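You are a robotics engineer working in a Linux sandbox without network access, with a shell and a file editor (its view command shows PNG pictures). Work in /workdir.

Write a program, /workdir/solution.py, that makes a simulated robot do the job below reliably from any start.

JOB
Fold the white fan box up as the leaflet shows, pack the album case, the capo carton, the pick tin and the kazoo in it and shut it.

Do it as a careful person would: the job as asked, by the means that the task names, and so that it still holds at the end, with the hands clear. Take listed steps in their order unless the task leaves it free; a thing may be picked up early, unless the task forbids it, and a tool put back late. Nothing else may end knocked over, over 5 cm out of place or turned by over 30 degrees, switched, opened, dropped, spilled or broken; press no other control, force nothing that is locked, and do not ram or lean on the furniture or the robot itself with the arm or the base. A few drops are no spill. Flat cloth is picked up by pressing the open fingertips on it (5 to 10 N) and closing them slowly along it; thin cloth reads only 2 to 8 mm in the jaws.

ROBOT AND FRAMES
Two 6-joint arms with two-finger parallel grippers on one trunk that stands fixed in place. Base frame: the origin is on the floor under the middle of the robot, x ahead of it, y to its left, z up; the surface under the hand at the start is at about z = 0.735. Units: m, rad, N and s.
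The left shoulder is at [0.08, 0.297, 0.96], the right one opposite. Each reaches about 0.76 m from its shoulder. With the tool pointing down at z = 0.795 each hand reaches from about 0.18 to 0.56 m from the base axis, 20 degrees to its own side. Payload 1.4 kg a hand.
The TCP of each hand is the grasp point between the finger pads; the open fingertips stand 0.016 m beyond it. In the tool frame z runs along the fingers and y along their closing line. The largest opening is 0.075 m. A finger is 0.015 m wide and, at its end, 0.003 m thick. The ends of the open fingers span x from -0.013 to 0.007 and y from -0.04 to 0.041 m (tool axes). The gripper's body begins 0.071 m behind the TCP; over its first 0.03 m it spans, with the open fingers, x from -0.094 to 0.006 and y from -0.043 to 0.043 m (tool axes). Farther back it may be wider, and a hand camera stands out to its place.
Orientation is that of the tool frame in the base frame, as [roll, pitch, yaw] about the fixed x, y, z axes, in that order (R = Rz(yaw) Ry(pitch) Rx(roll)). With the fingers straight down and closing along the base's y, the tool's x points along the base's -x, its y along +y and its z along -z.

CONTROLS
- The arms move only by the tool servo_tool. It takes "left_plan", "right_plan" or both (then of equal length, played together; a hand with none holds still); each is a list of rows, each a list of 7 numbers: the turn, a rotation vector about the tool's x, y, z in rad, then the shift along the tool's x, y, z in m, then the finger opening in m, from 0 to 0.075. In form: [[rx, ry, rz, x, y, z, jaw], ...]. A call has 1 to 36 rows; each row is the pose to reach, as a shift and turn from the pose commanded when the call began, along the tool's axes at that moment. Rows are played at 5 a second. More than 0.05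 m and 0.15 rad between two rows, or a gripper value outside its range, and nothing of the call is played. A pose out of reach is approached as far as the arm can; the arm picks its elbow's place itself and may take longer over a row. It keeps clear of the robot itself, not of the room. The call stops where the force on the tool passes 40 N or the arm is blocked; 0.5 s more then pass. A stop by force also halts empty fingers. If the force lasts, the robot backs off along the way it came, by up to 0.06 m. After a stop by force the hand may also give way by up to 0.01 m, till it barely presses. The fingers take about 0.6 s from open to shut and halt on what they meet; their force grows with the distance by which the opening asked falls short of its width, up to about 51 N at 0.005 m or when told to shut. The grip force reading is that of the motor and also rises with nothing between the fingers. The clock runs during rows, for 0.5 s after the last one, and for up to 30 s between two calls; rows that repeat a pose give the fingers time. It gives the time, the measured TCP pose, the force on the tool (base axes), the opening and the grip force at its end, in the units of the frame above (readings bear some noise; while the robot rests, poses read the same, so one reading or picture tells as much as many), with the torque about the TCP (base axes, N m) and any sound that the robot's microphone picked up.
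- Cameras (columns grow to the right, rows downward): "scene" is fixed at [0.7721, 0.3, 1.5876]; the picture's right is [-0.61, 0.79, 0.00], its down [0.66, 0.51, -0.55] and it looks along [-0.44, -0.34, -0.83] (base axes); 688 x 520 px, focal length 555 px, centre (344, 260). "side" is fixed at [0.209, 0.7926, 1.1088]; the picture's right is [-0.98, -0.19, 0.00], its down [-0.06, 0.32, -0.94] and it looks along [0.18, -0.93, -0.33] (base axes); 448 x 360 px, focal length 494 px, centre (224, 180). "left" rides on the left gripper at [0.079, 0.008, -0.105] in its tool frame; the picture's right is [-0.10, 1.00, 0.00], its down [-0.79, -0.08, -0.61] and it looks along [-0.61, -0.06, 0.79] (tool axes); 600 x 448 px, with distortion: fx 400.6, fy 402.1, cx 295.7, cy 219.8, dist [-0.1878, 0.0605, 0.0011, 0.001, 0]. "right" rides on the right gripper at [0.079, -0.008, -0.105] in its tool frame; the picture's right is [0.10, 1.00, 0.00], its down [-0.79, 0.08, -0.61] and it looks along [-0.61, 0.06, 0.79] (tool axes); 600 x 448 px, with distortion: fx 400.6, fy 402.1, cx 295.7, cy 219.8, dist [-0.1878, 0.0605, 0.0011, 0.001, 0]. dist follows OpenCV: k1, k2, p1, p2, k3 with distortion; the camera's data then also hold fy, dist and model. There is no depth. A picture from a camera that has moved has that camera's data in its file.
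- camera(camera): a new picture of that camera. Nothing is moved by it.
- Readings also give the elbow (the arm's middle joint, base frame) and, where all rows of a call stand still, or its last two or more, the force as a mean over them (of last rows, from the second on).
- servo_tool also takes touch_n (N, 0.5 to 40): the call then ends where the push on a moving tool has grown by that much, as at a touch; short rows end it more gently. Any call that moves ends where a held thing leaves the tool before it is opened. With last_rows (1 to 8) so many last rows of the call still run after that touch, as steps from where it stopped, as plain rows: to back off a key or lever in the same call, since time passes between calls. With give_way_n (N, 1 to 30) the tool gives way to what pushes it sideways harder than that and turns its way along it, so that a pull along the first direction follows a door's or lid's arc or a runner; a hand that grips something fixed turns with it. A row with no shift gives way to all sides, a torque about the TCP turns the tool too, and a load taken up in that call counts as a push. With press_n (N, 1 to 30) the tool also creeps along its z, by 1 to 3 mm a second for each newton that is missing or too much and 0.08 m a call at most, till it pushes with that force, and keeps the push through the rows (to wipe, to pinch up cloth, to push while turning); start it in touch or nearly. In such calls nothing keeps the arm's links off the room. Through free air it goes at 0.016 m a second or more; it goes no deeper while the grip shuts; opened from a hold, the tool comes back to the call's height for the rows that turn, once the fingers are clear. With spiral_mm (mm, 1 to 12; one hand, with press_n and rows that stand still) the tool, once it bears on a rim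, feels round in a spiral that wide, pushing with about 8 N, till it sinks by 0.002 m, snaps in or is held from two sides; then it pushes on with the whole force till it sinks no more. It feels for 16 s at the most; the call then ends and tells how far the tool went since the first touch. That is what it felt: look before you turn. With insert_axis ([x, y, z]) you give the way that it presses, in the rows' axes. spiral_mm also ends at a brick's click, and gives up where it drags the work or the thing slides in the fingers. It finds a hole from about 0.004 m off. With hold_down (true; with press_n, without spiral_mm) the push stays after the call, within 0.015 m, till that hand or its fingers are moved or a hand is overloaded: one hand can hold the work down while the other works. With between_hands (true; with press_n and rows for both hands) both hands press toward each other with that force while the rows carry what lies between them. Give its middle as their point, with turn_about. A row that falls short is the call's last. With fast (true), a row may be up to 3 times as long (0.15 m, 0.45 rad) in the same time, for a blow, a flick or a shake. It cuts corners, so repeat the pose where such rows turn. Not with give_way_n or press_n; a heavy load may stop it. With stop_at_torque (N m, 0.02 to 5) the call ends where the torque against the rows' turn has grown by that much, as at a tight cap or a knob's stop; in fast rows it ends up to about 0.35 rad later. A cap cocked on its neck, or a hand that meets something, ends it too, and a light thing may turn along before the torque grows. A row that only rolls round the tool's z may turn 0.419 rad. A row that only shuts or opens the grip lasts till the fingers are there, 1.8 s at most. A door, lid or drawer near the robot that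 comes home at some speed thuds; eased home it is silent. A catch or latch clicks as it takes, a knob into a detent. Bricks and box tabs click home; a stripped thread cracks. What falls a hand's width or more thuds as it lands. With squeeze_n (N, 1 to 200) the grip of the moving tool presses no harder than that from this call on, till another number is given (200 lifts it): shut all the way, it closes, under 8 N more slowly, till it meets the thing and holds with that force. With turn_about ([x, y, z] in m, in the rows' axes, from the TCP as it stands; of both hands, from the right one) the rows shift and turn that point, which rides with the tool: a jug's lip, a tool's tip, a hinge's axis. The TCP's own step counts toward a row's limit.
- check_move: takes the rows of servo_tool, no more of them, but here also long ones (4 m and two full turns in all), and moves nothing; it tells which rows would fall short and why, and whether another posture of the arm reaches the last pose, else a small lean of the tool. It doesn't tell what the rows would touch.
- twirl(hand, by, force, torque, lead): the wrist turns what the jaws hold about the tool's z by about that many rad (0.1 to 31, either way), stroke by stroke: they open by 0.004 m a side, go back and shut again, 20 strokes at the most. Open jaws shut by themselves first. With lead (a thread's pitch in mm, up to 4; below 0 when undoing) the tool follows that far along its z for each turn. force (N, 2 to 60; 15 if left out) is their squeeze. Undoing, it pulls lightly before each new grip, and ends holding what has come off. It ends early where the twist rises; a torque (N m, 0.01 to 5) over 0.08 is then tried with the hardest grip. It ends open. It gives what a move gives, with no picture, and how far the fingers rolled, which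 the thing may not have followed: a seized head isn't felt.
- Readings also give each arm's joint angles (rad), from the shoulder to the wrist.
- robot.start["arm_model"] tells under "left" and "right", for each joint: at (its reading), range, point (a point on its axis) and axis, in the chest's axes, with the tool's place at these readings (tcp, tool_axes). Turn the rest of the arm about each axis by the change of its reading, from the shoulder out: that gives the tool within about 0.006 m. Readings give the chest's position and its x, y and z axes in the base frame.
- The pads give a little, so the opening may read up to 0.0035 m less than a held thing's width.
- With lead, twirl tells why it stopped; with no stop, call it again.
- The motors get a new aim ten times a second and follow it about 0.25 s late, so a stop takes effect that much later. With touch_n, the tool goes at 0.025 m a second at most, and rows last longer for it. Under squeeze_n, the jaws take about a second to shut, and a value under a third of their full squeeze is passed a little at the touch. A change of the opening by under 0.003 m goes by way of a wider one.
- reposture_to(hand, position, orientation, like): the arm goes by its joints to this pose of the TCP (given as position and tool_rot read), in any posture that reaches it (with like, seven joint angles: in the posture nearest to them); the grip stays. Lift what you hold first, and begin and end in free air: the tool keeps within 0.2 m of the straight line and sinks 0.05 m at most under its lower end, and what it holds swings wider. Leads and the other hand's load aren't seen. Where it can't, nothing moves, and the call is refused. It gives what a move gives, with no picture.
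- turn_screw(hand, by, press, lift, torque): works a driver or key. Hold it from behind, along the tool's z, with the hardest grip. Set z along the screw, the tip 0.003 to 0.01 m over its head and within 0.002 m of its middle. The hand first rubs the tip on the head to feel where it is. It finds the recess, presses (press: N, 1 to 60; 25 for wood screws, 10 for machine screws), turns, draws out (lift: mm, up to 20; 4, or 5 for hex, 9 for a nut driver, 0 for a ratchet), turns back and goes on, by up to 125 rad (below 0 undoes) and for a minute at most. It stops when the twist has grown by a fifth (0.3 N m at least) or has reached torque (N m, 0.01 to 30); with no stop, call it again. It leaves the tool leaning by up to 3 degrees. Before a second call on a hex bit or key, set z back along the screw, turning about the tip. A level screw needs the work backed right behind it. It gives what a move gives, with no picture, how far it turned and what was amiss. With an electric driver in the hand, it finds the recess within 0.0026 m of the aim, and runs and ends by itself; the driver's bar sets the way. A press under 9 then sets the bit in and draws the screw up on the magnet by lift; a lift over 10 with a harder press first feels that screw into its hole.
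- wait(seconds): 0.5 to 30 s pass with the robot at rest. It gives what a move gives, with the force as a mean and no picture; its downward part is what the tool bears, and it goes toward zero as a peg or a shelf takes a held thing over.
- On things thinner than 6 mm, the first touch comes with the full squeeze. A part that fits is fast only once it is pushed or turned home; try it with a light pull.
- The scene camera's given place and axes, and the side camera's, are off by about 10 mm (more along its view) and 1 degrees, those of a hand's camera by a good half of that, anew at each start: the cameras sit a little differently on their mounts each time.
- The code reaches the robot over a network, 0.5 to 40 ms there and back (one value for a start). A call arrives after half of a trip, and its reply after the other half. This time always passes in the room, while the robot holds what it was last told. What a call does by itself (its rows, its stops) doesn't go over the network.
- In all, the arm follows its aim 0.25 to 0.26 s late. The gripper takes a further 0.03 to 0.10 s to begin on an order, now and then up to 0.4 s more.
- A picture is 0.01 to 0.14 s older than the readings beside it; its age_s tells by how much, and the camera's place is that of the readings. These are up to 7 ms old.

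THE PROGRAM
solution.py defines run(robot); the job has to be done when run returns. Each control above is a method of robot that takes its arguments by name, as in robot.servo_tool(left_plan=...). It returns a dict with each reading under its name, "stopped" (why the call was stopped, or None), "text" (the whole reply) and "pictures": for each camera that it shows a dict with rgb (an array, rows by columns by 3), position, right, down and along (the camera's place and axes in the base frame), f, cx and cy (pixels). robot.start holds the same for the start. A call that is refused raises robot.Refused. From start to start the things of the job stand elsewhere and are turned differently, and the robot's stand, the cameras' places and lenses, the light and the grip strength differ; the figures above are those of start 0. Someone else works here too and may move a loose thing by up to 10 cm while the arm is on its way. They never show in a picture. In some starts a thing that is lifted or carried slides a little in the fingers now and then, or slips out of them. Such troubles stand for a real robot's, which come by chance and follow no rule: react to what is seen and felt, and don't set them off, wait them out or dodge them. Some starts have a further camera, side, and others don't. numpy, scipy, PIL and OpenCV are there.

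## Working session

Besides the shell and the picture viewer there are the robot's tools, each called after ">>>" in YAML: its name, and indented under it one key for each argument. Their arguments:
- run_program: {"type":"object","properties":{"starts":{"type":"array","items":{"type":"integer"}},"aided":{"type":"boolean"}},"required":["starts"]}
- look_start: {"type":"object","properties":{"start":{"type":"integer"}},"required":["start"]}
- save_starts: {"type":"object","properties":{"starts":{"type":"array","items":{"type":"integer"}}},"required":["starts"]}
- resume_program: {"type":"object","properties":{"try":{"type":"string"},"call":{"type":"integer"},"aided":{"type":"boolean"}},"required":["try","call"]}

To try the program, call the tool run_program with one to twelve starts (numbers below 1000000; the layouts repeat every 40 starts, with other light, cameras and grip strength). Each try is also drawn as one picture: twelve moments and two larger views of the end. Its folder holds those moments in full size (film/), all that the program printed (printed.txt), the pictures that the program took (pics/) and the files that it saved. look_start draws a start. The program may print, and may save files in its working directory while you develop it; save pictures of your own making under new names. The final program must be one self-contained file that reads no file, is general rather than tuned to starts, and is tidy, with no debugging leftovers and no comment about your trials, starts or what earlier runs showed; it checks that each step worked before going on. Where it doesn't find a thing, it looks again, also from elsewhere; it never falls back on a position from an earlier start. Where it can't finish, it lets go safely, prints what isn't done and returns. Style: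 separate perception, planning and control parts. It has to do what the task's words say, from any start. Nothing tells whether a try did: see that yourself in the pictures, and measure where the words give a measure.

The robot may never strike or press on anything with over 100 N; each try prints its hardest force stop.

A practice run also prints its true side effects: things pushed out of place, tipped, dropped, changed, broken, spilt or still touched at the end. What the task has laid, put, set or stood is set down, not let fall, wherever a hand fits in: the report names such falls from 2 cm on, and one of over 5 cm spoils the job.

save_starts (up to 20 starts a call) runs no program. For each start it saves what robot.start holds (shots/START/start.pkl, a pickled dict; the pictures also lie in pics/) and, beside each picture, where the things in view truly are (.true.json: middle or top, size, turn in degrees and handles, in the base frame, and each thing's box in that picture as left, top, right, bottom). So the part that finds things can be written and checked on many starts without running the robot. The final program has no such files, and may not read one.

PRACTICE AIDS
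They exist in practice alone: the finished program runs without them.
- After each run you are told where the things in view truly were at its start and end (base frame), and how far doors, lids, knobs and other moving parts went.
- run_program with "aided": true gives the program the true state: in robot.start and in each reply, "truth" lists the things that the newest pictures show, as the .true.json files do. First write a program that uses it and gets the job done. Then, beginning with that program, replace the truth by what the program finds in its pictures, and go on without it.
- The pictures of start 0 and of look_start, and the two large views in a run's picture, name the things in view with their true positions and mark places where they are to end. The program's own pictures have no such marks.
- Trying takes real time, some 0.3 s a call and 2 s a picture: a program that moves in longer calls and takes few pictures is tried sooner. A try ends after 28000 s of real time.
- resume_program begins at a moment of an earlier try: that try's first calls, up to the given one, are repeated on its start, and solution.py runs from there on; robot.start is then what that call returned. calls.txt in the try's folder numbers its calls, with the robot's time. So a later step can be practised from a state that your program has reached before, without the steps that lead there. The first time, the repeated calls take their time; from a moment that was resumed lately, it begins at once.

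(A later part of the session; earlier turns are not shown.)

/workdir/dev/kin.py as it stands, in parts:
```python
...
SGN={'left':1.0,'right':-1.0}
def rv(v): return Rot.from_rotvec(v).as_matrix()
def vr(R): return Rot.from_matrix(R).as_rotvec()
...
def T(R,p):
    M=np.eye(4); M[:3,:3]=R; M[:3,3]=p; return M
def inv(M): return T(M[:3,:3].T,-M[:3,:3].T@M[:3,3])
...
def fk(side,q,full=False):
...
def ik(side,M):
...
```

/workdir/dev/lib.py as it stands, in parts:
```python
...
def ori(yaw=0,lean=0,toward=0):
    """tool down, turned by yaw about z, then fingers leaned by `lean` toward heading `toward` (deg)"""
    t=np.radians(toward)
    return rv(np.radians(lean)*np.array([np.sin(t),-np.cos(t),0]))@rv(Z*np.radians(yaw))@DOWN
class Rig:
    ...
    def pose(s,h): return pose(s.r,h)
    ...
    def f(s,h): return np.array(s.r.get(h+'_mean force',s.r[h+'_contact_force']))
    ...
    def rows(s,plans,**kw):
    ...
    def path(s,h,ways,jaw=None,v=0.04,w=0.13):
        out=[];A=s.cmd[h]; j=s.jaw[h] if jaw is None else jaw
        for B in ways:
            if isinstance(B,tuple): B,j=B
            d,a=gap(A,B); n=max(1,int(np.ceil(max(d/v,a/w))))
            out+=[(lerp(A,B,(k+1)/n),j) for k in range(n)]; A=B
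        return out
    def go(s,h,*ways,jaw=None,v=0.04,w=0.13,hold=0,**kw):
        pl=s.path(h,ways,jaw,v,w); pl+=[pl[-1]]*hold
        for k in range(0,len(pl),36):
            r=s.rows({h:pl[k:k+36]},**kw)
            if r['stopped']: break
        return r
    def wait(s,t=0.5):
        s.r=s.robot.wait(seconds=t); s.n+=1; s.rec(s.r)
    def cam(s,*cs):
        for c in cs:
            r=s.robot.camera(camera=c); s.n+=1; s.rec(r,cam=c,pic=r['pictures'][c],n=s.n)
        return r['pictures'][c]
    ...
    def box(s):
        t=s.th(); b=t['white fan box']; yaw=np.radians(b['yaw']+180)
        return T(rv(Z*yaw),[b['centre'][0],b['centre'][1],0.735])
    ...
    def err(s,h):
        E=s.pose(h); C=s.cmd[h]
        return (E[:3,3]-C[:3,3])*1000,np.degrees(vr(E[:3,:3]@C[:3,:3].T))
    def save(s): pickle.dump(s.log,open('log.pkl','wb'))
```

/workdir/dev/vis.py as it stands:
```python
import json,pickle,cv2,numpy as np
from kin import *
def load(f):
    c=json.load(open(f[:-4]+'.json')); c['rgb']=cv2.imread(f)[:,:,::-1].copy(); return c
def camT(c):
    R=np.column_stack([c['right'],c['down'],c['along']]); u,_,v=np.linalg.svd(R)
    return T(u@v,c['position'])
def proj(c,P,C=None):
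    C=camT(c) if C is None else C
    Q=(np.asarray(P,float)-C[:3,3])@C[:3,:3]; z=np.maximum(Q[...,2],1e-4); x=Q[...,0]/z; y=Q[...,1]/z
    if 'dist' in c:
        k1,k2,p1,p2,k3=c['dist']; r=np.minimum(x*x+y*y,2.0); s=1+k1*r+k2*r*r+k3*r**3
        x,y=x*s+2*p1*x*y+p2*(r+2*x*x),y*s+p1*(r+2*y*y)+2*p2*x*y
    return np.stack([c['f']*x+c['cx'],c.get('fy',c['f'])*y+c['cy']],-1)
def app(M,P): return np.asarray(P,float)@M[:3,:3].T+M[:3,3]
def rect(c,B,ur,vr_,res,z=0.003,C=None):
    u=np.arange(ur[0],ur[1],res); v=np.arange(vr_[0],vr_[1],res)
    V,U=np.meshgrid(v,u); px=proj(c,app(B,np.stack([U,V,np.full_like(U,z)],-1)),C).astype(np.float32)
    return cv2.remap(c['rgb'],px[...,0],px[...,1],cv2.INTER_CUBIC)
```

View /workdir/dev/v/a.png

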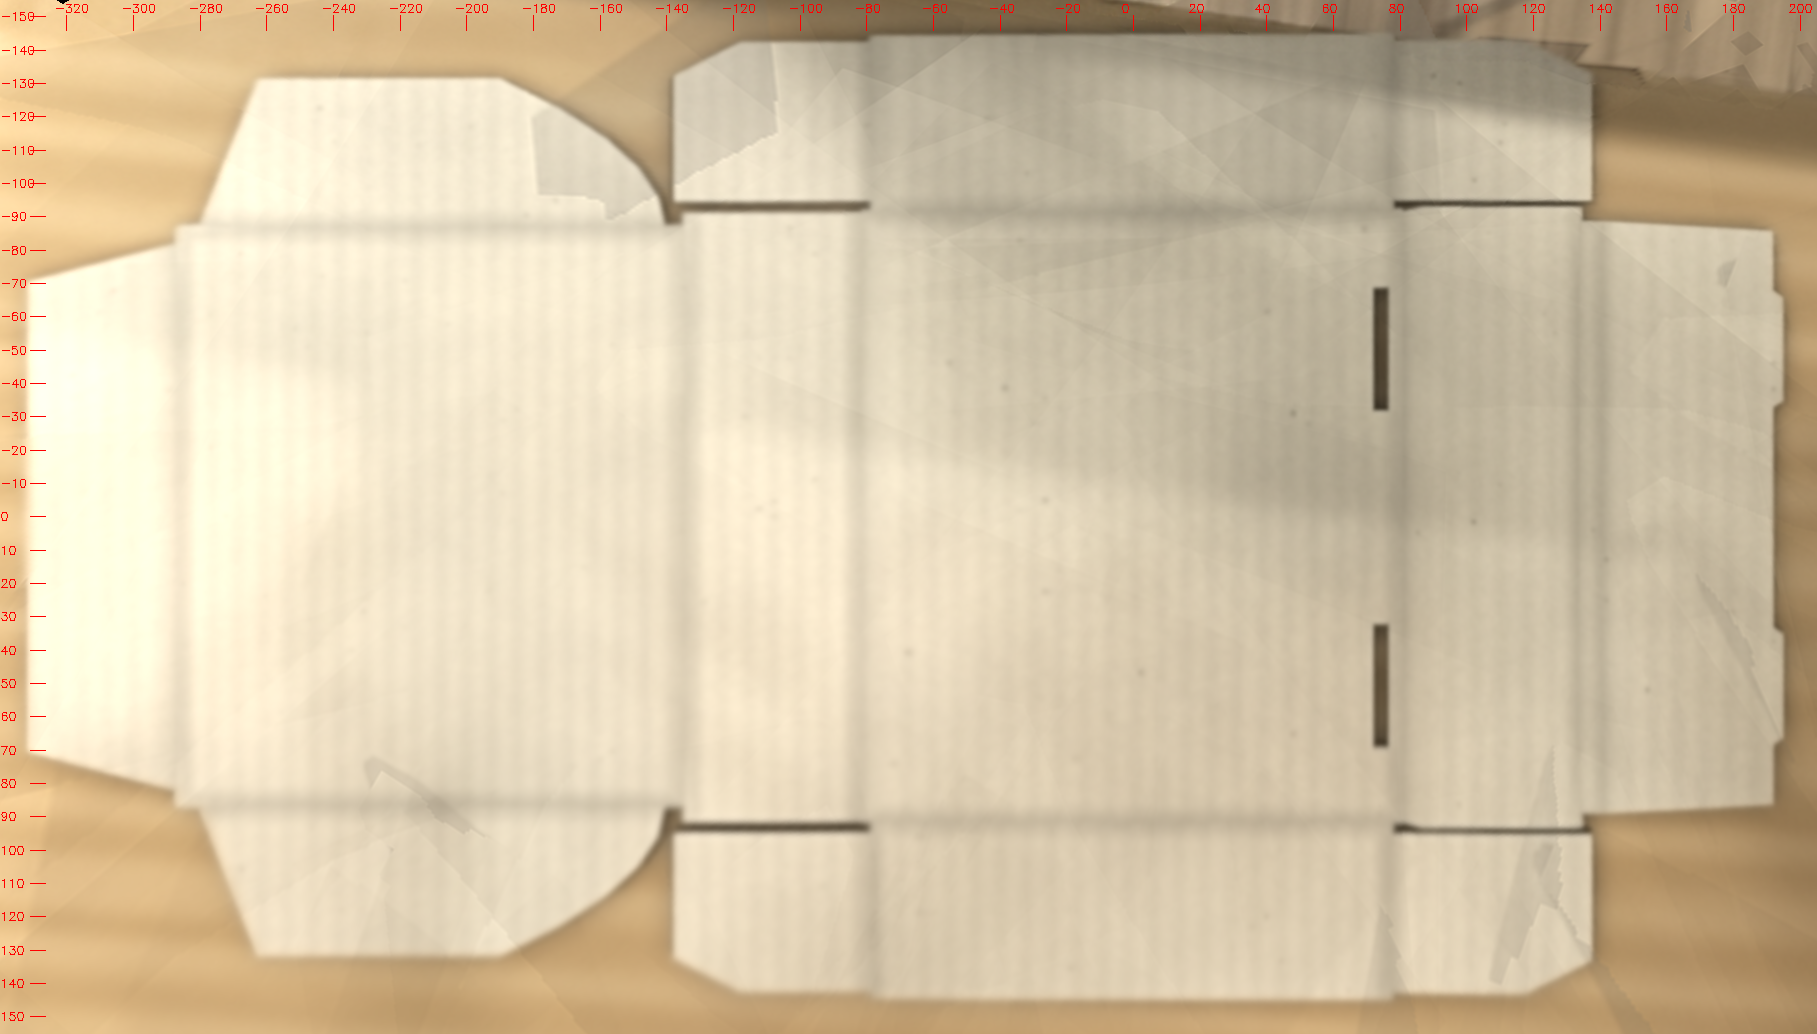

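```bash
cd /workdir; cat > dev/fit1.py <<'E'
import sys; sys.path.insert(0,'/workdir/dev')
from vis import *
from scipy.optimize import least_squares
np.set_printoptions(precision=2,suppress=True,linewidth=170)
LL=pickle.load(open('/workdir/runs/004_start0/log.pkl','rb'))
L=[l for l in LL if l.get('cam') in('left','right')][:-1]
B=T(rv(Z*np.radians(8.0)),[0.3352,-0.064,0.735])
S,Cs=pickle.load(open('/workdir/dev/fit0.pkl','rb'))
def grav(h,q):
    M,pts,ax=fk(h,q,True)
    ms=[(1,(pts[1]+pts[2])/2,1.3),(2,(pts[2]+pts[3])/2,0.9),(3,pts[3]*.5+pts[4]*.5,0.45),(4,pts[4]+M[:3,2]*0.02,0.4),(5,pts[4]+M[:3,2]*0.08,0.55)]
    return np.array([sum(ax[j]@np.cross(p-pts[j],-Z*9.81*m) for k,p,m in ms if k>=j) for j in range(6)])
for h in ['right','left']:
    D=[]
    for l,C in zip(L,Cs):
        if l['cam']!=h: continue
        E=pose(l['r'],h); q=ik(h,E)[0]; qc=ik(h,l['cmd'][h])[0]
        D.append((q,inv(E)@camT(l['pic']),B@C,grav(h,q),qc-q))
    print(h,'mount spread',np.std([d[1][:3,3] for d in D],0)*1000, np.mean([d[1][:3,3] for d in D],0)*1000)
    for mode in range(4):
        def res(x,out=False):
            r=[]
            for q,Mt,C,g,e in D:
                dq=x[:6]+(x[12:18]*g if mode>=1 else 0)+(x[18:24]*np.tanh(e/0.003) if mode==2 else 0)+(x[18:24]*np.tanh(g/0.1) if mode==3 else 0)
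                Cp=fk(h,q+dq)@Mt@T(rv(x[6:9]),x[9:12])
                Ep=Cp@inv(Mt); Et=C@inv(Mt)
                r.append(np.r_[(Et[:3,3]-Ep[:3,3])*1000,np.degrees(vr(Et[:3,:3]@Ep[:3,:3].T))*3])
            if out: return np.array(r)
            return np.r_[np.ravel(r),x[:6]/0.05,x[6:9]/0.01,x[9:12]/0.005,x[12:18]/0.02,x[18:24]/0.01]
        x=least_squares(res,np.zeros(24)).x; r=res(x,True)
        print(mode,'rms',np.sqrt((r**2).mean(0))/[1,1,1,3,3,3],'off',np.degrees(x[:6]),'mount',np.degrees(x[6:9]),x[9:12]*1000,'\n   comp',np.degrees(x[12:18]),'bl',np.degrees(x[18:24]))
    print(np.array([np.r_[d[3],np.degrees(d[4])] for d in D]))
E
python3 dev/fit1.py
```

```text
right mount spread [0.24 0.4  0.15] [  78.84   -7.38 -104.89]
0 rms [1.3  1.82 0.77 0.39 0.31 0.22] off [ 0.72  0.02  0.61 -0.91  1.59 -2.13] mount [-0.18 -0.55 -0.56] [ 0.32  6.95 -1.96] 
   comp [0. 0. 0. 0. 0. 0.] bl [0. 0. 0. 0. 0. 0.]
1 rms [1.36 1.63 0.64 0.35 0.31 0.22] off [ 0.69 -0.32 -1.22 -0.83  1.6  -2.17] mount [-0.16 -0.52 -0.54] [ 0.64  6.83 -1.48] 
   comp [ 0.    0.03  0.44  0.37 -0.36  0.  ] bl [0. 0. 0. 0. 0. 0.]
2 rms [1.17 1.32 0.71 0.31 0.33 0.22] off [ 0.74 -0.23 -0.65 -0.72  1.6  -2.16] mount [-0.21 -0.47 -0.48] [ 0.63  6.74 -1.32] 
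   comp [ 0.    0.02  0.3   0.63 -1.13  0.  ] bl [-0.14 -0.04 -0.09  0.06 -0.23  0.03]
3 rms [1.3  1.54 0.66 0.35 0.33 0.22] off [ 0.71 -0.42 -0.87 -0.74  1.56 -2.16] mount [-0.17 -0.56 -0.57] [ 0.53  6.66 -1.18] 
   comp [-0.    0.04  0.36 -0.35 -0.61  0.  ] bl [-0.   -0.02 -0.03  0.28  0.08  0.  ]
[[ 0.    6.43  4.18 -0.09 -0.12  0.    0.04 -0.53  0.28 -0.28  0.48  1.05]
 [ 0.    8.63  4.53 -0.   -0.01  0.    0.07  0.18  0.17  0.21 -0.3  -0.55]
 [ 0.    7.86  3.91 -0.4   0.17 -0.   -0.08  1.24 -1.16  0.54 -0.55 -0.28]
 [ 0.    5.03  4.23  0.16  0.11 -0.    0.29 -0.46  1.02 -0.78  0.21  0.58]
 [ 0.    5.33  4.05  0.57  0.11  0.    0.13  0.77  0.3  -0.62  0.18  0.21]
 [ 0.    3.68  4.07  0.12 -0.25 -0.    0.1  -0.58  0.91 -0.64  0.25 -0.57]
 [ 0.    5.93  4.43 -0.03 -0.   -0.   -0.37 -0.84  0.18 -0.35 -0.31  0.28]
 [ 0.    6.69  4.62  0.19  0.04 -0.    0.34  0.49 -0.43 -0.44 -0.29 -0.22]
 [ 0.    8.15  3.91 -0.31 -0.04  0.   -0.26  0.87  0.27 -0.45  0.43 -0.58]
 [ 0.    7.15  3.96 -0.41 -0.22  0.   -0.08  0.65 -0.79  0.56  0.28  0.1 ]
 [ 0.    9.83  4.38 -0.15 -0.06  0.   -0.13  0.9  -1.28  0.51 -0.5  -0.21]
 [ 0.    6.01  4.11  0.01 -0.02  0.    0.16 -0.51  0.32 -0.3  -0.27 -0.03]
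 [ 0.    7.74  4.09 -0.2  -0.06  0.    0.35  0.26  0.31 -0.34  0.06  0.33]
 [ 0.    8.54  4.5   0.01 -0.   -0.    0.37  0.74 -0.9   0.37 -0.3   0.78]]
left mount spread [0.17 0.31 0.16] [  79.47    8.   -105.  ]
0 rms [1.64 1.56 1.67 0.17 0.27 0.23] off [-0.55  0.96 -1.95  3.17  1.53  1.62] mount [-0.05  0.32  0.32] [-4.32 -1.44  5.71] 
   comp [0. 0. 0. 0. 0. 0.] bl [0. 0. 0. 0. 0. 0.]
1 rms [0.71 0.73 0.88 0.26 0.24 0.25] off [-0.63  1.73 -3.89  3.26  1.93  1.48] mount [0.2  0.02 0.11] [-4.69 -2.03  4.4 ] 
   comp [-0.   -0.07  0.37  1.56 -0.72  0.  ] bl [0. 0. 0. 0. 0. 0.]
2 rms [0.64 0.5  0.82 0.26 0.23 0.11] off [-0.61  1.65 -4.14  3.09  1.97  1.52] mount [ 0.21 -0.04  0.09] [-5.44 -1.26  3.93] 
   comp [-0.   -0.06  0.48  1.45 -0.51 -0.  ] bl [-0.19 -0.04 -0.07 -0.01  0.02 -0.13]
3 rms [0.62 0.63 0.84 0.26 0.22 0.24] off [-0.63  1.54 -4.4   3.46  1.83  1.46] mount [0.09 0.06 0.13] [-4.53 -2.3   5.15] 
   comp [ 0.   -0.06  0.51 -0.01 -0.41 -0.  ] bl [ 0.    0.06 -0.18  0.47 -0.05  0.  ]
[[ 0.    5.8   4.68  0.34 -0.01 -0.    0.13  0.65 -0.59 -0.74  0.33  0.53]
 [ 0.    8.55  4.2  -0.17  0.08 -0.   -0.18  1.18 -1.72  0.91 -0.41  0.34]
 [ 0.    8.22  4.42  0.02  0.13 -0.    0.35 -1.24  0.48 -0.49 -0.31 -0.25]
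 [ 0.    5.9   4.04  0.15  0.24 -0.   -0.22 -0.34 -0.08  0.   -0.65  0.32]
 [ 0.    8.99  4.4  -0.03 -0.11  0.    0.06  1.12 -1.21  0.45  0.3   0.53]
 [ 0.    3.8   4.72  0.43  0.16  0.   -0.11 -0.76  0.6  -0.51 -0.22  0.61]
 [ 0.    7.32  4.19  0.05  0.27  0.    0.09  0.91 -1.24  0.95 -0.52 -0.69]
 [ 0.    9.6   4.19 -0.27 -0.1  -0.    0.31  0.48  0.28 -0.53  0.66 -0.38]]
```

```bash
cd /workdir; cat >> dev/lib.py <<'E'
def grav(h,q):
    M,pts,ax=fk(h,q,True)
    ms=[(1,(pts[1]+pts[2])/2,1.3),(2,(pts[2]+pts[3])/2,0.9),(3,pts[3]*.5+pts[4]*.5,0.45),(4,pts[4]+M[:3,2]*0.02,0.4),(5,pts[4]+M[:3,2]*0.08,0.55)]
    return np.array([sum(ax[j]@np.cross(p-pts[j],-Z*9.81*m) for k,p,m in ms if k>=j) for j in range(6)])
CAL0={'right':(np.radians([0.69,-0.32,-1.22,-0.83,1.6,-2.17]),np.radians([0,0.03,0.44,0.37,-0.36,0])),
      'left':(np.radians([-0.63,1.73,-3.89,3.26,1.93,1.48]),np.radians([0,-0.07,0.37,1.56,-0.72,0]))}
def to_true(h,M):
    q=ik(h,M)[0]; return fk(h,q+CAL0[h][0]+CAL0[h][1]*grav(h,q))
def to_read(h,M):
    q=ik(h,M)[0]; return fk(h,q-CAL0[h][0]-CAL0[h][1]*grav(h,q))
E
cat > solution.py <<'E'
import sys; sys.path.insert(0,'/workdir/dev')
from lib import *
def run(robot):
    g=Rig(robot); B=g.box()
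    try:
        g.go('right',T(ori(),[0.3,-0.5,0.9]))
        for yaw,jaw in ((0,0),(90,0),(90,0.075),(0,0.075)):
            g.go('left',to_read('left',T(ori(yaw),[0.23 if yaw==0 else 0.26,0.48 if yaw==0 else 0.44,0.93])),jaw=jaw,hold=2); g.cam('side')
        g.go('left',T(ori(),[0.3,0.3,1.0]))
        h='right'
        for lean,tw in ((0,0),(30,0),(50,0),(20,180),(40,90),(40,-90)):
            R=ori(0,lean,tw); P=lambda z: to_read(h,T(R,np.array([0.42,-0.5,z])-R@[0,0,0.016]))
            if ik(h,P(0.73))[1]<0.02: print('no reach',lean,tw); continue
            g.go(h,P(0.80),P(0.76),jaw=0); f0=g.f(h)
            t0=g.r['time']
            r=g.go(h,P(0.72),v=0.005,touch_n=4)
            tip=lambda:(to_true(h,g.pose(h))@[0,0,.016,1])[:3]
            print(lean,tw,'tip',tip(),'f',f0,g.f(h),'t',r['time']-t0)
            if lean==0: print(r['text'])
            g.wait(); print('   after wait',tip(),g.f(h))
            a=g.pose(h); g.go(h,g.cmd[h],hold=2); print('   zero rows',tip(),g.f(h))
            for k in range(3):
                M=g.cmd[h].copy(); M[2,3]-=0.005; g.go(h,M,hold=2); print('   push',tip(),g.f(h),g.err(h)[0])
            g.go(h,P(0.80)); print('   up',*g.err(h))
    finally: g.save()
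E
```

```text
(no output)
```

>>> run_program:
  starts: [0]

```text
start 0: the program crashed; ended at 0 s after 0 calls; force stops 0; side effects: none; picture: runs/005_start0/film.png
truly, at the start (base frame, m): white fan box middle [0.335, -0.064, 0.736], turned -172.0 degrees; album case middle [0.357, 0.255, 0.754], turned -84.0 degrees; white fan box inside top [0.335, -0.066, 0.738], turned -172.0 degrees; capo carton middle [0.432, 0.265, 0.755], turned -81.0 degrees; pick tin middle [0.279, 0.245, 0.753], turned -87.0 degrees; kazoo middle [0.501, 0.274, 0.756], turned -86.0 degrees; white fan box right side middle [0.218, -0.081, 0.736], turned to 0.0 degrees (shut 90.0, open 0.0); white fan box front wall middle [0.32, 0.043, 0.736], turned to -0.0 degrees (shut 90.0, open 0.0); white fan box right front ear middle [0.203, 0.026, 0.736], turned to -0.0 degrees (shut 90.0, open 0.0); white fan box wall top middle [0.316, 0.073, 0.736], turned to -0.0 degrees (shut 90.0, open 0.0); white fan box inner wall middle [0.312, 0.102, 0.736], turned to 0.0 degrees (shut 90.0, open 0.0); white fan box right back ear middle [0.233, -0.187, 0.736], turned to 0.0 degrees (shut 90.0, open 0.0); white fan box back wall middle [0.35, -0.171, 0.736], turned to -0.0 degrees (shut 90.0, open 0.0); white fan box left side middle [0.452, -0.048, 0.736], turned to 0.0 degrees (shut 90.0, open 0.0); white fan box left front ear middle [0.437, 0.059, 0.736], turned to -0.0 degrees (shut 90.0, open 0.0); goods board middle [0.39, 0.259, 0.739], turned -82.0 degrees
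truly, at the end (base frame, m): white fan box middle [0.335, -0.064, 0.736], turned -172.0 degrees; album case middle [0.357, 0.255, 0.754], turned -84.0 degrees; white fan box inside top [0.335, -0.066, 0.738], turned -172.0 degrees; capo carton middle [0.432, 0.265, 0.755], turned -81.0 degrees; pick tin middle [0.279, 0.245, 0.753], turned -87.0 degrees; kazoo middle [0.501, 0.274, 0.756], turned -86.0 degrees; white fan box right side middle [0.218, -0.081, 0.736], turned to 0.0 degrees (shut 90.0, open 0.0); white fan box front wall middle [0.32, 0.043, 0.736], turned to -0.0 degrees (shut 90.0, open 0.0); white fan box right front ear middle [0.203, 0.026, 0.736], turned to -0.0 degrees (shut 90.0, open 0.0); white fan box wall top middle [0.316, 0.073, 0.736], turned to -0.0 degrees (shut 90.0, open 0.0); white fan box inner wall middle [0.312, 0.102, 0.736], turned to 0.0 degrees (shut 90.0, open 0.0); white fan box right back ear middle [0.233, -0.187, 0.736], turned to 0.0 degrees (shut 90.0, open 0.0); white fan box back wall middle [0.35, -0.171, 0.736], turned to -0.0 degrees (shut 90.0, open 0.0); white fan box left side middle [0.452, -0.048, 0.736], turned to 0.0 degrees (shut 90.0, open 0.0); white fan box left front ear middle [0.437, 0.059, 0.736], turned to -0.0 degrees (shut 90.0, open 0.0); goods board middle [0.39, 0.259, 0.739], turned -82.0 degrees
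truly, parts that move: white fan box right side turns from 90 (shut) to 0 (open) degrees: 0 at the start, 0 to 0 on the way, 0 at the end; white fan box front wall turns from 90 (shut) to 0 (open) degrees: -0 at the start, -0 to -0 on the way, -0 at the end; white fan box right front ear turns from 90 (shut) to 0 (open) degrees: -0 at the start, -0 to -0 on the way, -0 at the end; white fan box wall top turns from 90 (shut) to 0 (open) degrees: -0 at the start, -0 to -0 on the way, -0 at the end; white fan box inner wall turns from 90 (shut) to 0 (open) degrees: 0 at the start, 0 to 0 on the way, 0 at the end; white fan box right back ear turns from 90 (shut) to 0 (open) degrees: 0 at the start, 0 to 0 on the way, 0 at the end; white fan box back wall turns from 90 (shut) to 0 (open) degrees: -0 at the start, -0 to -0 on the way, -0 at the end; white fan box left side turns from 90 (shut) to 0 (open) degrees: 0 at the start, 0 to 0 on the way, 0 at the end
Traceback (most recent call last):
  File "solution.py", line 4, in run
    g=Rig(robot); B=g.box()
                    ~~~~~^^
  File "/workdir/dev/lib.py", line 54, in box
    t=s.th(); b=t['white fan box']; yaw=np.radians(b['yaw']+180)
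  File "/workdir/dev/lib.py", line 52, in th
    def th(s): return {t['name'].replace('white fan box ',''):t for t in s.truth}
                                                                         ^^^^^^^
TypeError: 'NoneType' object is not iterable
```

>>> run_program:
  starts: [0]
  aided: true

```text
start 0: the program ran to its end; ended at 68 s after 50 calls; force stops 0; side effects: none; picture: runs/006_start0/film.png
truly, at the start (base frame, m): white fan box middle [0.335, -0.064, 0.736], turned -172.0 degrees; album case middle [0.357, 0.255, 0.754], turned -84.0 degrees; white fan box inside top [0.335, -0.066, 0.738], turned -172.0 degrees; capo carton middle [0.432, 0.265, 0.755], turned -81.0 degrees; pick tin middle [0.279, 0.245, 0.753], turned -87.0 degrees; kazoo middle [0.501, 0.274, 0.756], turned -86.0 degrees; white fan box right side middle [0.218, -0.081, 0.736], turned to 0.0 degrees (shut 90.0, open 0.0); white fan box front wall middle [0.32, 0.043, 0.736], turned to -0.0 degrees (shut 90.0, open 0.0); white fan box right front ear middle [0.203, 0.026, 0.736], turned to -0.0 degrees (shut 90.0, open 0.0); white fan box wall top middle [0.316, 0.073, 0.736], turned to -0.0 degrees (shut 90.0, open 0.0); white fan box inner wall middle [0.312, 0.102, 0.736], turned to 0.0 degrees (shut 90.0, open 0.0); white fan box right back ear middle [0.233, -0.187, 0.736], turned to 0.0 degrees (shut 90.0, open 0.0); white fan box back wall middle [0.35, -0.171, 0.736], turned to -0.0 degrees (shut 90.0, open 0.0); white fan box left side middle [0.452, -0.048, 0.736], turned to 0.0 degrees (shut 90.0, open 0.0); white fan box left front ear middle [0.437, 0.059, 0.736], turned to -0.0 degrees (shut 90.0, open 0.0); goods board middle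 [0.39, 0.259, 0.739], turned -82.0 degrees
truly, at the end (base frame, m): white fan box middle [0.335, -0.064, 0.736], turned -172.0 degrees; album case middle [0.357, 0.255, 0.754], turned -84.0 degrees; white fan box inside top [0.335, -0.066, 0.738], turned -172.0 degrees; capo carton middle [0.432, 0.265, 0.755], turned -81.0 degrees; pick tin middle [0.279, 0.245, 0.753], turned -87.0 degrees; kazoo middle [0.501, 0.274, 0.756], turned -86.0 degrees; white fan box lid flap middle [0.378, -0.371, 0.736], turned to 0.0 degrees (shut 90.0, open 0.0); white fan box lid middle [0.364, -0.273, 0.736], turned to 0.0 degrees (shut 90.0, open 0.0); white fan box left lid wing middle [0.471, -0.262, 0.736], turned to 0.0 degrees (shut 90.0, open 0.0); white fan box right lid wing middle [0.258, -0.292, 0.736], turned to 0.0 degrees (shut 90.0, open 0.0); goods board middle [0.39, 0.259, 0.739], turned -82.0 degrees; orange band t-shirt middle [0.695, -0.572, 0.771], its own corners (two of the hem, then the upper outer ends) [[0.774, -0.573, 0.737], [0.702, -0.583, 0.737], [0.648, -0.48, 0.736], [0.75, -0.655, 0.736]], the middle of its top edge [0.613, -0.559, 0.74], 19% lying open; white fan box back wall middle [0.35, -0.171, 0.736], turned to -0.0 degrees (shut 90.0, open 0.0); white fan box inner wall middle [0.312, 0.102, 0.736], turned to 0.0 degrees (shut 90.0, open 0.0); white fan box left back ear middle [0.467, -0.154, 0.736], turned to 0.0 degrees (shut 90.0, open 0.0); white fan box wall top middle [0.316, 0.073, 0.736], turned to -0.0 degrees (shut 90.0, open 0.0)
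truly, parts that move: white fan box right side turns from 90 (shut) to 0 (open) degrees: 0 at the start, 0 to 0 on the way, 0 at the end; white fan box front wall turns from 90 (shut) to 0 (open) degrees: -0 at the start, -0 to -0 on the way, -0 at the end; white fan box right front ear turns from 90 (shut) to 0 (open) degrees: -0 at the start, -0 to -0 on the way, -0 at the end; white fan box wall top turns from 90 (shut) to 0 (open) degrees: -0 at the start, -0 to -0 on the way, -0 at the end; white fan box inner wall turns from 90 (shut) to 0 (open) degrees: 0 at the start, 0 to 0 on the way, 0 at the end; white fan box right back ear turns from 90 (shut) to 0 (open) degrees: 0 at the start, 0 to 0 on the way, 0 at the end; white fan box back wall turns from 90 (shut) to 0 (open) degrees: -0 at the start, -0 to -0 on the way, -0 at the end; white fan box left side turns from 90 (shut) to 0 (open) degrees: 0 at the start, 0 to 0 on the way, 0 at the end
ow lies on the row's line, as far along as the tool got
30 0 tip [ 0.424  -0.5018  0.7388] f [ 0.6 -0.2  0.4] [0.2 0.4 0. ] t 2.099999999999998
   after wait [ 0.424  -0.5018  0.7388] [0.3  0.25 0.38]
   zero rows [ 0.424  -0.5018  0.7388] [-0.06 -0.04  0.36]
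   push [ 0.4249 -0.5024  0.7388] [-0.55  0.81  1.75] [ 0.8 -0.6  5. ]
   push [ 0.425  -0.5022  0.7385] [-1.92  0.82  5.5 ] [ 0.9 -0.4  9.7]
   push [ 0.4248 -0.5022  0.738 ] [-4.07  2.    9.8 ] [ 0.7 -0.4 14.2]
   up [-3.8466  3.1164 -8.2361] [ 0.3324  0.8201 -0.2936]
  stopped: stopped in row 6 (right hand): the force on the tool changed by as much as was asked; the commanded pose now lies on the row's line, as far along as the tool got
50 0 tip [ 0.4203 -0.5     0.7427] f [-0.6 -0.3  2. ] [-0.7  0.4  0.8] t 1.7999999999999972
   after wait [ 0.4201 -0.4998  0.7429] [-0.58  0.39  0.42]
   zero rows [ 0.4201 -0.4999  0.7429] [-0.12  0.58  0.02]
   push [ 0.42   -0.4999  0.7424] [-3.47  1.51  4.19] [-0.4  0.   4.6]
   push [ 0.4207 -0.4988  0.7421] [-6.67  1.85  9.38] [0.2 1.1 9.3]
   push [ 0.4208 -0.4989  0.7417] [-10.68   2.93  15.1 ] [ 0.1  0.9 13.8]
   up [-2.1497  2.4581 -4.2556] [ 1.1347  0.1162 -0.064 ]
  stopped: stopped in row 4 (right hand): the force on the tool changed by as much as was asked; the commanded pose now lies on the row's line, as far along as the tool got
20 180 tip [ 0.4161 -0.5007  0.783 ] f [-2.4  2.4  0.1] [ 0.4 -0.7 -0.6] t 1.2999999999999972
   after wait [ 0.4163 -0.5004  0.7829] [-1.12  0.33 -0.25]
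   zero rows [ 0.4163 -0.5004  0.783 ] [-0.93  0.37 -0.09]
   push [ 0.4167 -0.5003  0.7801] [ 2.52 -0.91  0.18] [0.6 0.4 2.1]
   push [ 0.418  -0.5009  0.779 ] [-0.57 -0.04  0.09] [ 1.8 -0.2  6.1]
   push [ 0.4203 -0.5017  0.777 ] [ 0.46 -0.19  0.91] [ 4.  -1.   9.1]
   up [ -2.4056   0.7833 -17.8018] [ 0.5324 -1.6325 -0.1569]
no reach 40 90
  stopped: stopped in row 6 (right hand): the force on the tool changed by as much as was asked; the commanded pose now lies on the row's line, as far along as the tool got
40 -90 tip [ 0.4196 -0.4993  0.7376] f [-1.5  0.   0.7] [0.8 0.2 0.1] t 1.6000000000000014
   after wait [ 0.4199 -0.4996  0.7374] [1.46 0.25 0.19]
   zero rows [ 0.4199 -0.4996  0.7374] [1.17 0.24 0.63]
   push [ 0.4202 -0.4991  0.737 ] [-0.82  0.4   1.73] [0.6 0.2 4.4]
   push [ 0.42   -0.4993  0.7367] [-2.3   1.63  3.9 ] [0.4 0.  9.1]
   push [ 0.4199 -0.4996  0.7364] [-2.04  2.42  5.83] [ 0.2 -0.2 13.6]
   up [-3.9747  1.0866 -6.4893] [-0.1551  0.0919 -0.1   ]
```

```bash
cd /workdir; grep -v "^left\|^chest" runs/006_start0/printed.txt | head -22 | cut -c1-200; python3 - <<'E'
import sys,glob; sys.path.insert(0,'/workdir/dev')
from vis import *; from lib import *
L=[l for l in pickle.load(open('/workdir/runs/006_start0/log.pkl','rb')) if l.get('cam')=='side']
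ims=[]
for l in L:
    c=l['pic']; E=to_true('left',pose(l['r'],'left')); tip=proj(c,E[:3,3]); print(tip, np.linalg.norm(E[:3,3]-c['position']))
    im=(255*(c['rgb']/255.)**0.55).astype(np.uint8)[:,:,::-1]
    im=cv2.resize(im,None,fx=2,fy=2,interpolation=cv2.INTER_CUBIC)
    for a in np.arange(-.09,.03,.01):
        for z in np.arange(-.1,.021,.01):
            p=[a,0,z] if abs(E[0,0])>.8 else [0,a+.03,z]
            q=proj(c,app(E,p))*2+.5; cv2.circle(im,tuple(np.round(q).astype(int)),1 if abs(z)>1e-4 else 2,(0,255,255),-1)
    ims.append(im[:560])
cv2.imwrite('/workdir/dev/v/a.png',np.vstack([np.hstack(ims[:2]),np.hstack(ims[2:][::-1])]))
E
```

```text
  stopped: stopped in row 9 (right hand): the force on the tool changed by as much as was asked; the commanded pose now lies on the row's line, as far along as the tool got
0 0 tip [ 0.4219 -0.5054  0.7342] f [ 0.5 -0.4  0.5] [ 0.2 -0.4  0.1] t 2.6000000000000014
time: 20.1
right_position: [0.4214, -0.5037, 0.7519]
right_tool_rot: [3.126, 0.018, 3.094]
right_contact_force: [0.2, -0.4, 0.1]
right_moment: [-0.01, 0.0, 0.01]
right_width: 0.0
right_grip_force: 39.3
right_joint angles: [-0.478, 0.937, 0.0, 1.386, 0.81, 1.548, -0.431]
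right_elbow: [0.2669, -0.4071, 1.1161]
right joints allow a turn about the tool's z of: [2.618, -1.571]
stopped in row 9 (right hand): the force on the tool changed by as much as was asked; the commanded pose now lies on the row's line, as far along as the tool got
   after wait [ 0.4219 -0.5054  0.7342] [-0.05 -0.2   0.46]
   zero rows [ 0.4219 -0.5054  0.7342] [-0.24 -0.38  0.54]
   push [ 0.4221 -0.5052  0.734 ] [-0.23  0.06  2.01] [0.2 0.2 4.7]
   push [ 0.4219 -0.5056  0.7338] [-0.5   0.35  3.48] [ 0.  -0.2  9.5]
   push [ 0.4218 -0.5059  0.7336] [-1.15  0.5   5.54] [-0.1 -0.5 14.3]
   up [-4.0944 -0.1682 -6.9402] [0.0904 0.8374 0.2569]
  stopped: stopped in row 8 (right hand): the force on the tool changed by as much as was asked; the commanded pose now lies on the row's line, as far along as the tool got
30 0 tip [ 0.424  -0.5018  0.7388] f [ 0.6 -0.2  0.4] [0.2 0.4 0. ] t 2.099999999999998
   after wait [ 0.424  -0.5018  0.7388] [0.3  0.25 0.38]
[280.521  267.2973] 0.357362656930622
[247.1793 246.647 ] 0.3989626099799793
[246.7307 246.4616] 0.3992695986983579
[280.229 275.374] 0.3604449134081706
```

View /workdir/dev/v/a.png

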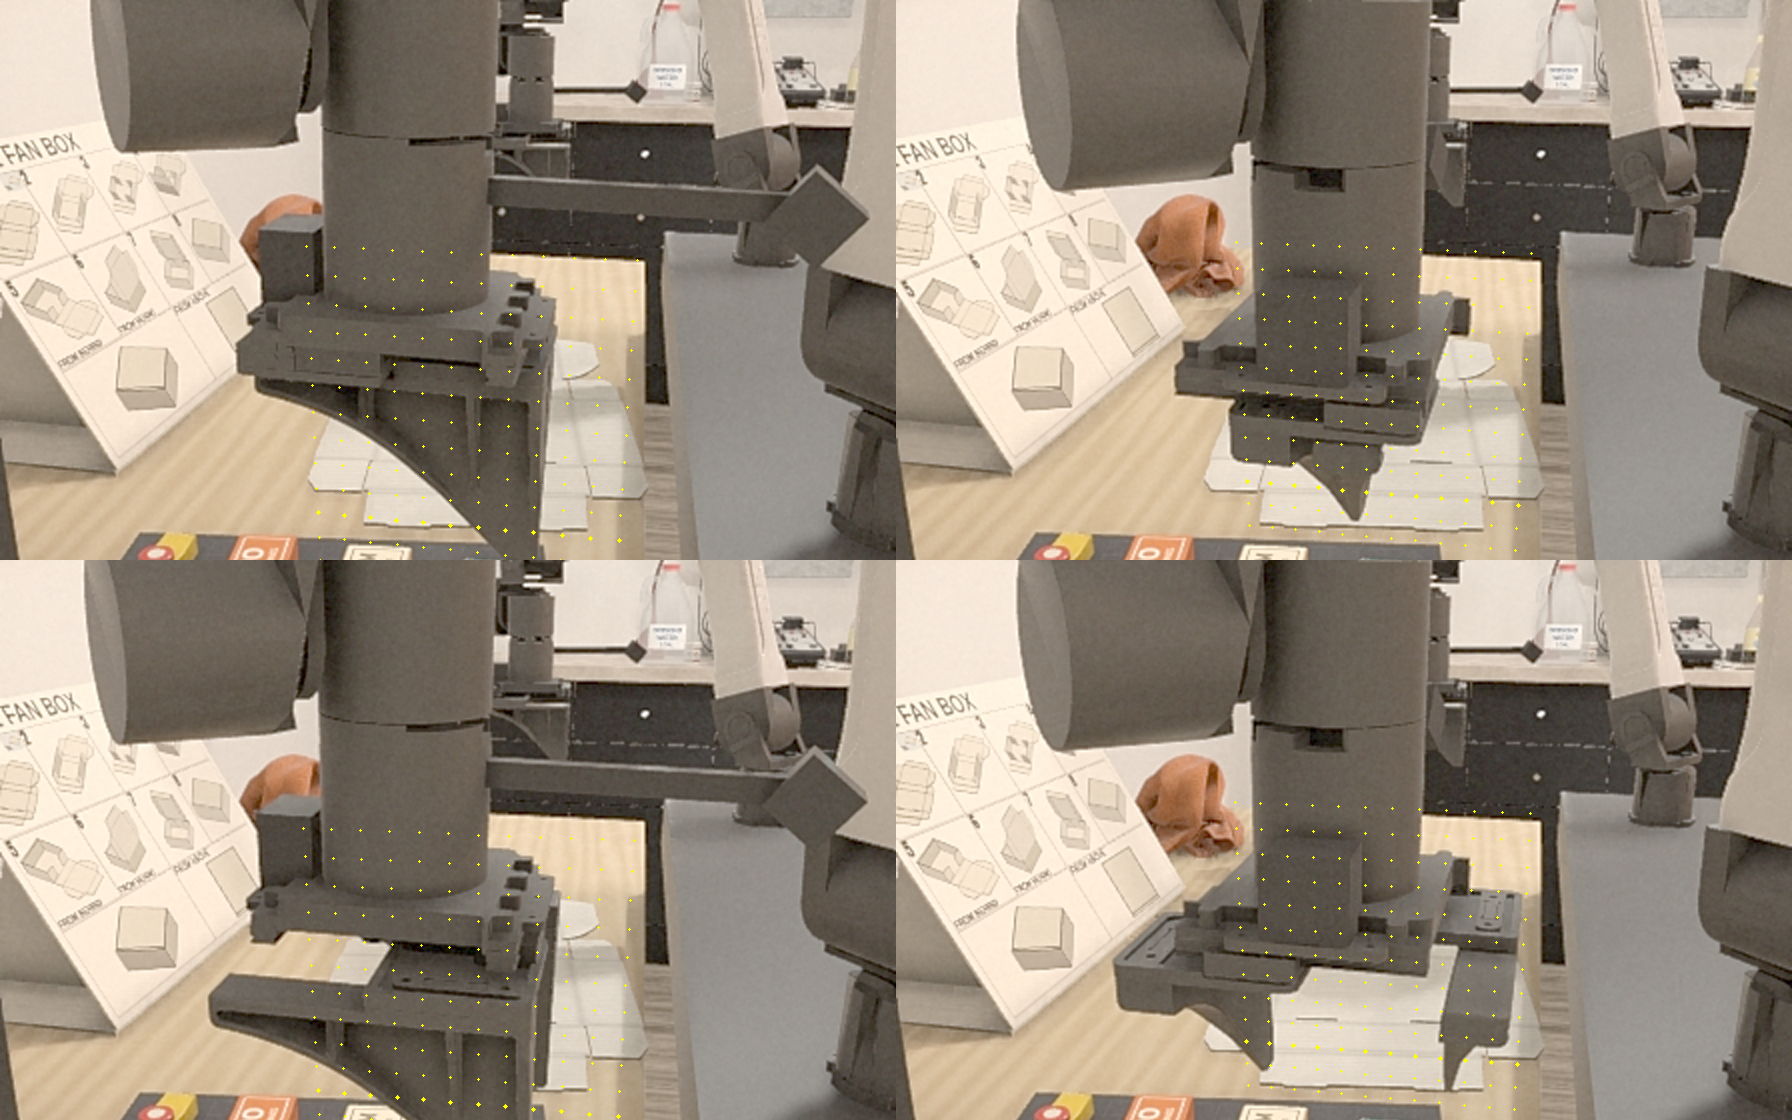

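```bash
cd /workdir; cat > solution.py <<'E'
import sys; sys.path.insert(0,'/workdir/dev')
from lib import *
def run(robot):
    g=Rig(robot); rng=np.random.default_rng(0)
    try:
        for h in SGN:
            M=T(ori(),[0.3,0.3*SGN[h],0.92]); t=time.time()
            g.r=robot.reposture_to(hand=h,position=list(M[:3,3]),orientation=list(Rot.from_matrix(M[:3,:3]).as_euler('xyz'))); g.cmd[h]=M
            print(h,g.r['time'],time.time()-t,*g.err(h))
        g.wait()
        for k in range(70):
            plans={}
            for h in SGN:
                while True:
                    big=k%5==0
                    q=ik(h,g.cmd[h])[0]+rng.normal(size=6)*(0.25 if big else 0.035)
                    M=fk(h,q)
                    if ik(h,M)[1]>0.15 and 0.87<M[2,3]<0.98 and 0.22<M[0,3]<0.45 and 0.12<M[1,3]*SGN[h]<0.42 and M[2,2]<-0.7: break
                plans[h]=(ik(h,g.cmd[h])[0],q)
            n=max(2,int(max(abs(b-a).max() for a,b in plans.values())/0.05)+1)
            g.rows({h:[(fk(h,a+(b-a)*(i+1)/n),0.0) for i in range(n)] for h,(a,b) in plans.items()})
            if k%10==3: g.wait(1.0)
    finally: g.save()
E
```

```text
(no output)
```

>>> run_program:
  starts: [0,17]
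  aided: true

```text
start 0: the program ran to its end; ended at 99 s after 80 calls; force stops 0; side effects: none; picture: runs/007_start0/film.png
truly, at the start (base frame, m): white fan box middle [0.335, -0.064, 0.736], turned -172.0 degrees; album case middle [0.357, 0.255, 0.754], turned -84.0 degrees; white fan box inside top [0.335, -0.066, 0.738], turned -172.0 degrees; capo carton middle [0.432, 0.265, 0.755], turned -81.0 degrees; pick tin middle [0.279, 0.245, 0.753], turned -87.0 degrees; kazoo middle [0.501, 0.274, 0.756], turned -86.0 degrees; white fan box right side middle [0.218, -0.081, 0.736], turned to 0.0 degrees (shut 90.0, open 0.0); white fan box front wall middle [0.32, 0.043, 0.736], turned to -0.0 degrees (shut 90.0, open 0.0); white fan box right front ear middle [0.203, 0.026, 0.736], turned to -0.0 degrees (shut 90.0, open 0.0); white fan box wall top middle [0.316, 0.073, 0.736], turned to -0.0 degrees (shut 90.0, open 0.0); white fan box inner wall middle [0.312, 0.102, 0.736], turned to 0.0 degrees (shut 90.0, open 0.0); white fan box right back ear middle [0.233, -0.187, 0.736], turned to 0.0 degrees (shut 90.0, open 0.0); white fan box back wall middle [0.35, -0.171, 0.736], turned to -0.0 degrees (shut 90.0, open 0.0); white fan box left side middle [0.452, -0.048, 0.736], turned to 0.0 degrees (shut 90.0, open 0.0); white fan box left front ear middle [0.437, 0.059, 0.736], turned to -0.0 degrees (shut 90.0, open 0.0); goods board middle [0.39, 0.259, 0.739], turned -82.0 degrees
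truly, at the end (base frame, m): white fan box middle [0.335, -0.064, 0.736], turned -172.0 degrees; album case middle [0.357, 0.255, 0.754], turned -84.0 degrees; white fan box inside top [0.335, -0.066, 0.738], turned -172.0 degrees; capo carton middle [0.432, 0.265, 0.755], turned -81.0 degrees; pick tin middle [0.279, 0.245, 0.753], turned -87.0 degrees; kazoo middle [0.501, 0.274, 0.756], turned -86.0 degrees; white fan box lid flap middle [0.378, -0.371, 0.736], turned to 0.0 degrees (shut 90.0, open 0.0); white fan box right lid wing middle [0.258, -0.292, 0.736], turned to 0.0 degrees (shut 90.0, open 0.0); white fan box lid middle [0.364, -0.273, 0.736], turned to 0.0 degrees (shut 90.0, open 0.0); goods board middle [0.39, 0.259, 0.739], turned -82.0 degrees; white fan box right back ear middle [0.233, -0.187, 0.736], turned to 0.0 degrees (shut 90.0, open 0.0); white fan box left lid wing middle [0.471, -0.262, 0.736], turned to 0.0 degrees (shut 90.0, open 0.0); white fan box back wall middle [0.35, -0.171, 0.736], turned to -0.0 degrees (shut 90.0, open 0.0); white fan box inner wall middle [0.312, 0.102, 0.736], turned to 0.0 degrees (shut 90.0, open 0.0); white fan box left back ear middle [0.467, -0.154, 0.736], turned to 0.0 degrees (shut 90.0, open 0.0); white fan box wall top middle [0.316, 0.073, 0.736], turned to -0.0 degrees (shut 90.0, open 0.0)
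truly, parts that move: white fan box right side turns from 90 (shut) to 0 (open) degrees: 0 at the start, 0 to 0 on the way, 0 at the end; white fan box front wall turns from 90 (shut) to 0 (open) degrees: -0 at the start, -0 to -0 on the way, -0 at the end; white fan box right front ear turns from 90 (shut) to 0 (open) degrees: -0 at the start, -0 to -0 on the way, -0 at the end; white fan box wall top turns from 90 (shut) to 0 (open) degrees: -0 at the start, -0 to -0 on the way, -0 at the end; white fan box inner wall turns from 90 (shut) to 0 (open) degrees: 0 at the start, 0 to 0 on the way, 0 at the end; white fan box right back ear turns from 90 (shut) to 0 (open) degrees: 0 at the start, 0 to 0 on the way, 0 at the end; white fan box back wall turns from 90 (shut) to 0 (open) degrees: -0 at the start, -0 to -0 on the way, -0 at the end; white fan box left side turns from 90 (shut) to 0 (open) degrees: 0 at the start, 0 to 0 on the way, 0 at the end
left 1.1 1.2222249507904053 [ 1.8 -1.1  0.3] [-0.3204 -0.0003  0.0913]
right 2.3 1.5154988765716553 [ 2.1 -0.4  0.1] [-0.3777 -0.0001  0.034 ]

start 17: the program ran to its end; ended at 97 s after 80 calls; force stops 0; side effects: none; picture: runs/007_start17/film.png
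truly, at the start (base frame, m): white fan box middle [0.53, -0.114, 0.736], turned 158.0 degrees; album case middle [0.456, 0.22, 0.754], turned -91.0 degrees; white fan box inside top [0.529, -0.116, 0.738], turned 158.0 degrees; capo carton middle [0.532, 0.22, 0.755], turned -88.0 degrees; pick tin middle [0.378, 0.22, 0.753], turned -95.0 degrees; kazoo middle [0.602, 0.22, 0.756], turned -94.0 degrees; white fan box right back ear middle [0.38, -0.169, 0.736], turned to 0.0 degrees (shut 90.0, open 0.0); white fan box right side middle [0.42, -0.069, 0.736], turned to 0.0 degrees (shut 90.0, open 0.0); goods board middle [0.49, 0.22, 0.739], turned -90.0 degrees; white fan box right lid wing middle [0.349, -0.272, 0.736], turned to 0.0 degrees (shut 90.0, open 0.0); white fan box right front ear middle [0.461, 0.03, 0.736], turned to -0.0 degrees (shut 90.0, open 0.0); white fan box back wall middle [0.488, -0.214, 0.736], turned to -0.0 degrees (shut 90.0, open 0.0); white fan box lid middle [0.449, -0.31, 0.736], turned to 0.0 degrees (shut 90.0, open 0.0); white fan box front wall middle [0.571, -0.014, 0.736], turned to -0.0 degrees (shut 90.0, open 0.0); white fan box wall top middle [0.582, 0.014, 0.736], turned to -0.0 degrees (shut 90.0, open 0.0); white fan box inner wall middle [0.593, 0.041, 0.736], turned to -0.0 degrees (shut 90.0, open 0.0)
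truly, at the end (base frame, m): white fan box middle [0.53, -0.114, 0.736], turned 158.0 degrees; album case middle [0.456, 0.22, 0.754], turned -91.0 degrees; white fan box inside top [0.529, -0.116, 0.738], turned 158.0 degrees; capo carton middle [0.532, 0.22, 0.755], turned -88.0 degrees; pick tin middle [0.378, 0.22, 0.753], turned -95.0 degrees; kazoo middle [0.602, 0.22, 0.756], turned -94.0 degrees; white fan box right lid wing middle [0.349, -0.272, 0.736], turned to 0.0 degrees (shut 90.0, open 0.0); white fan box lid flap middle [0.412, -0.401, 0.736], turned to 0.0 degrees (shut 90.0, open 0.0); white fan box lid middle [0.449, -0.31, 0.736], turned to 0.0 degrees (shut 90.0, open 0.0); white fan box right back ear middle [0.38, -0.169, 0.736], turned to 0.0 degrees (shut 90.0, open 0.0); white fan box back wall middle [0.488, -0.214, 0.736], turned to -0.0 degrees (shut 90.0, open 0.0); white fan box left lid wing middle [0.548, -0.353, 0.736], turned to 0.0 degrees (shut 90.0, open 0.0); goods board middle [0.49, 0.22, 0.739], turned -90.0 degrees; white fan box left back ear middle [0.598, -0.258, 0.736], turned to 0.0 degrees (shut 90.0, open 0.0); white fan box right side middle [0.42, -0.069, 0.736], turned to 0.0 degrees (shut 90.0, open 0.0); white fan box right front ear middle [0.461, 0.03, 0.736], turned to -0.0 degrees (shut 90.0, open 0.0)
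truly, parts that move: white fan box right back ear turns from 90 (shut) to 0 (open) degrees: 0 at the start, 0 to 0 on the way, 0 at the end; white fan box right side turns from 90 (shut) to 0 (open) degrees: 0 at the start, 0 to 0 on the way, 0 at the end; white fan box right lid wing turns from 90 (shut) to 0 (open) degrees: 0 at the start, 0 to 0 on the way, 0 at the end; white fan box right front ear turns from 90 (shut) to 0 (open) degrees: -0 at the start, -0 to -0 on the way, -0 at the end; white fan box back wall turns from 90 (shut) to 0 (open) degrees: -0 at the start, -0 to -0 on the way, -0 at the end; white fan box lid turns from 90 (shut) to 0 (open) degrees: 0 at the start, 0 to 0 on the way, 0 at the end; white fan box front wall turns from 90 (shut) to 0 (open) degrees: -0 at the start, -0 to -0 on the way, -0 at the end; white fan box wall top turns from 90 (shut) to 0 (open) degrees: -0 at the start, -0 to -0 on the way, -0 at the end
left 1.1 1.0978562831878662 [1.  0.4 0. ] [0.3202 0.2867 0.0905]
right 2.1 1.2326734066009521 [ 3.1 -0.8  0.2] [-0.8356  0.2311 -0.2615]
```

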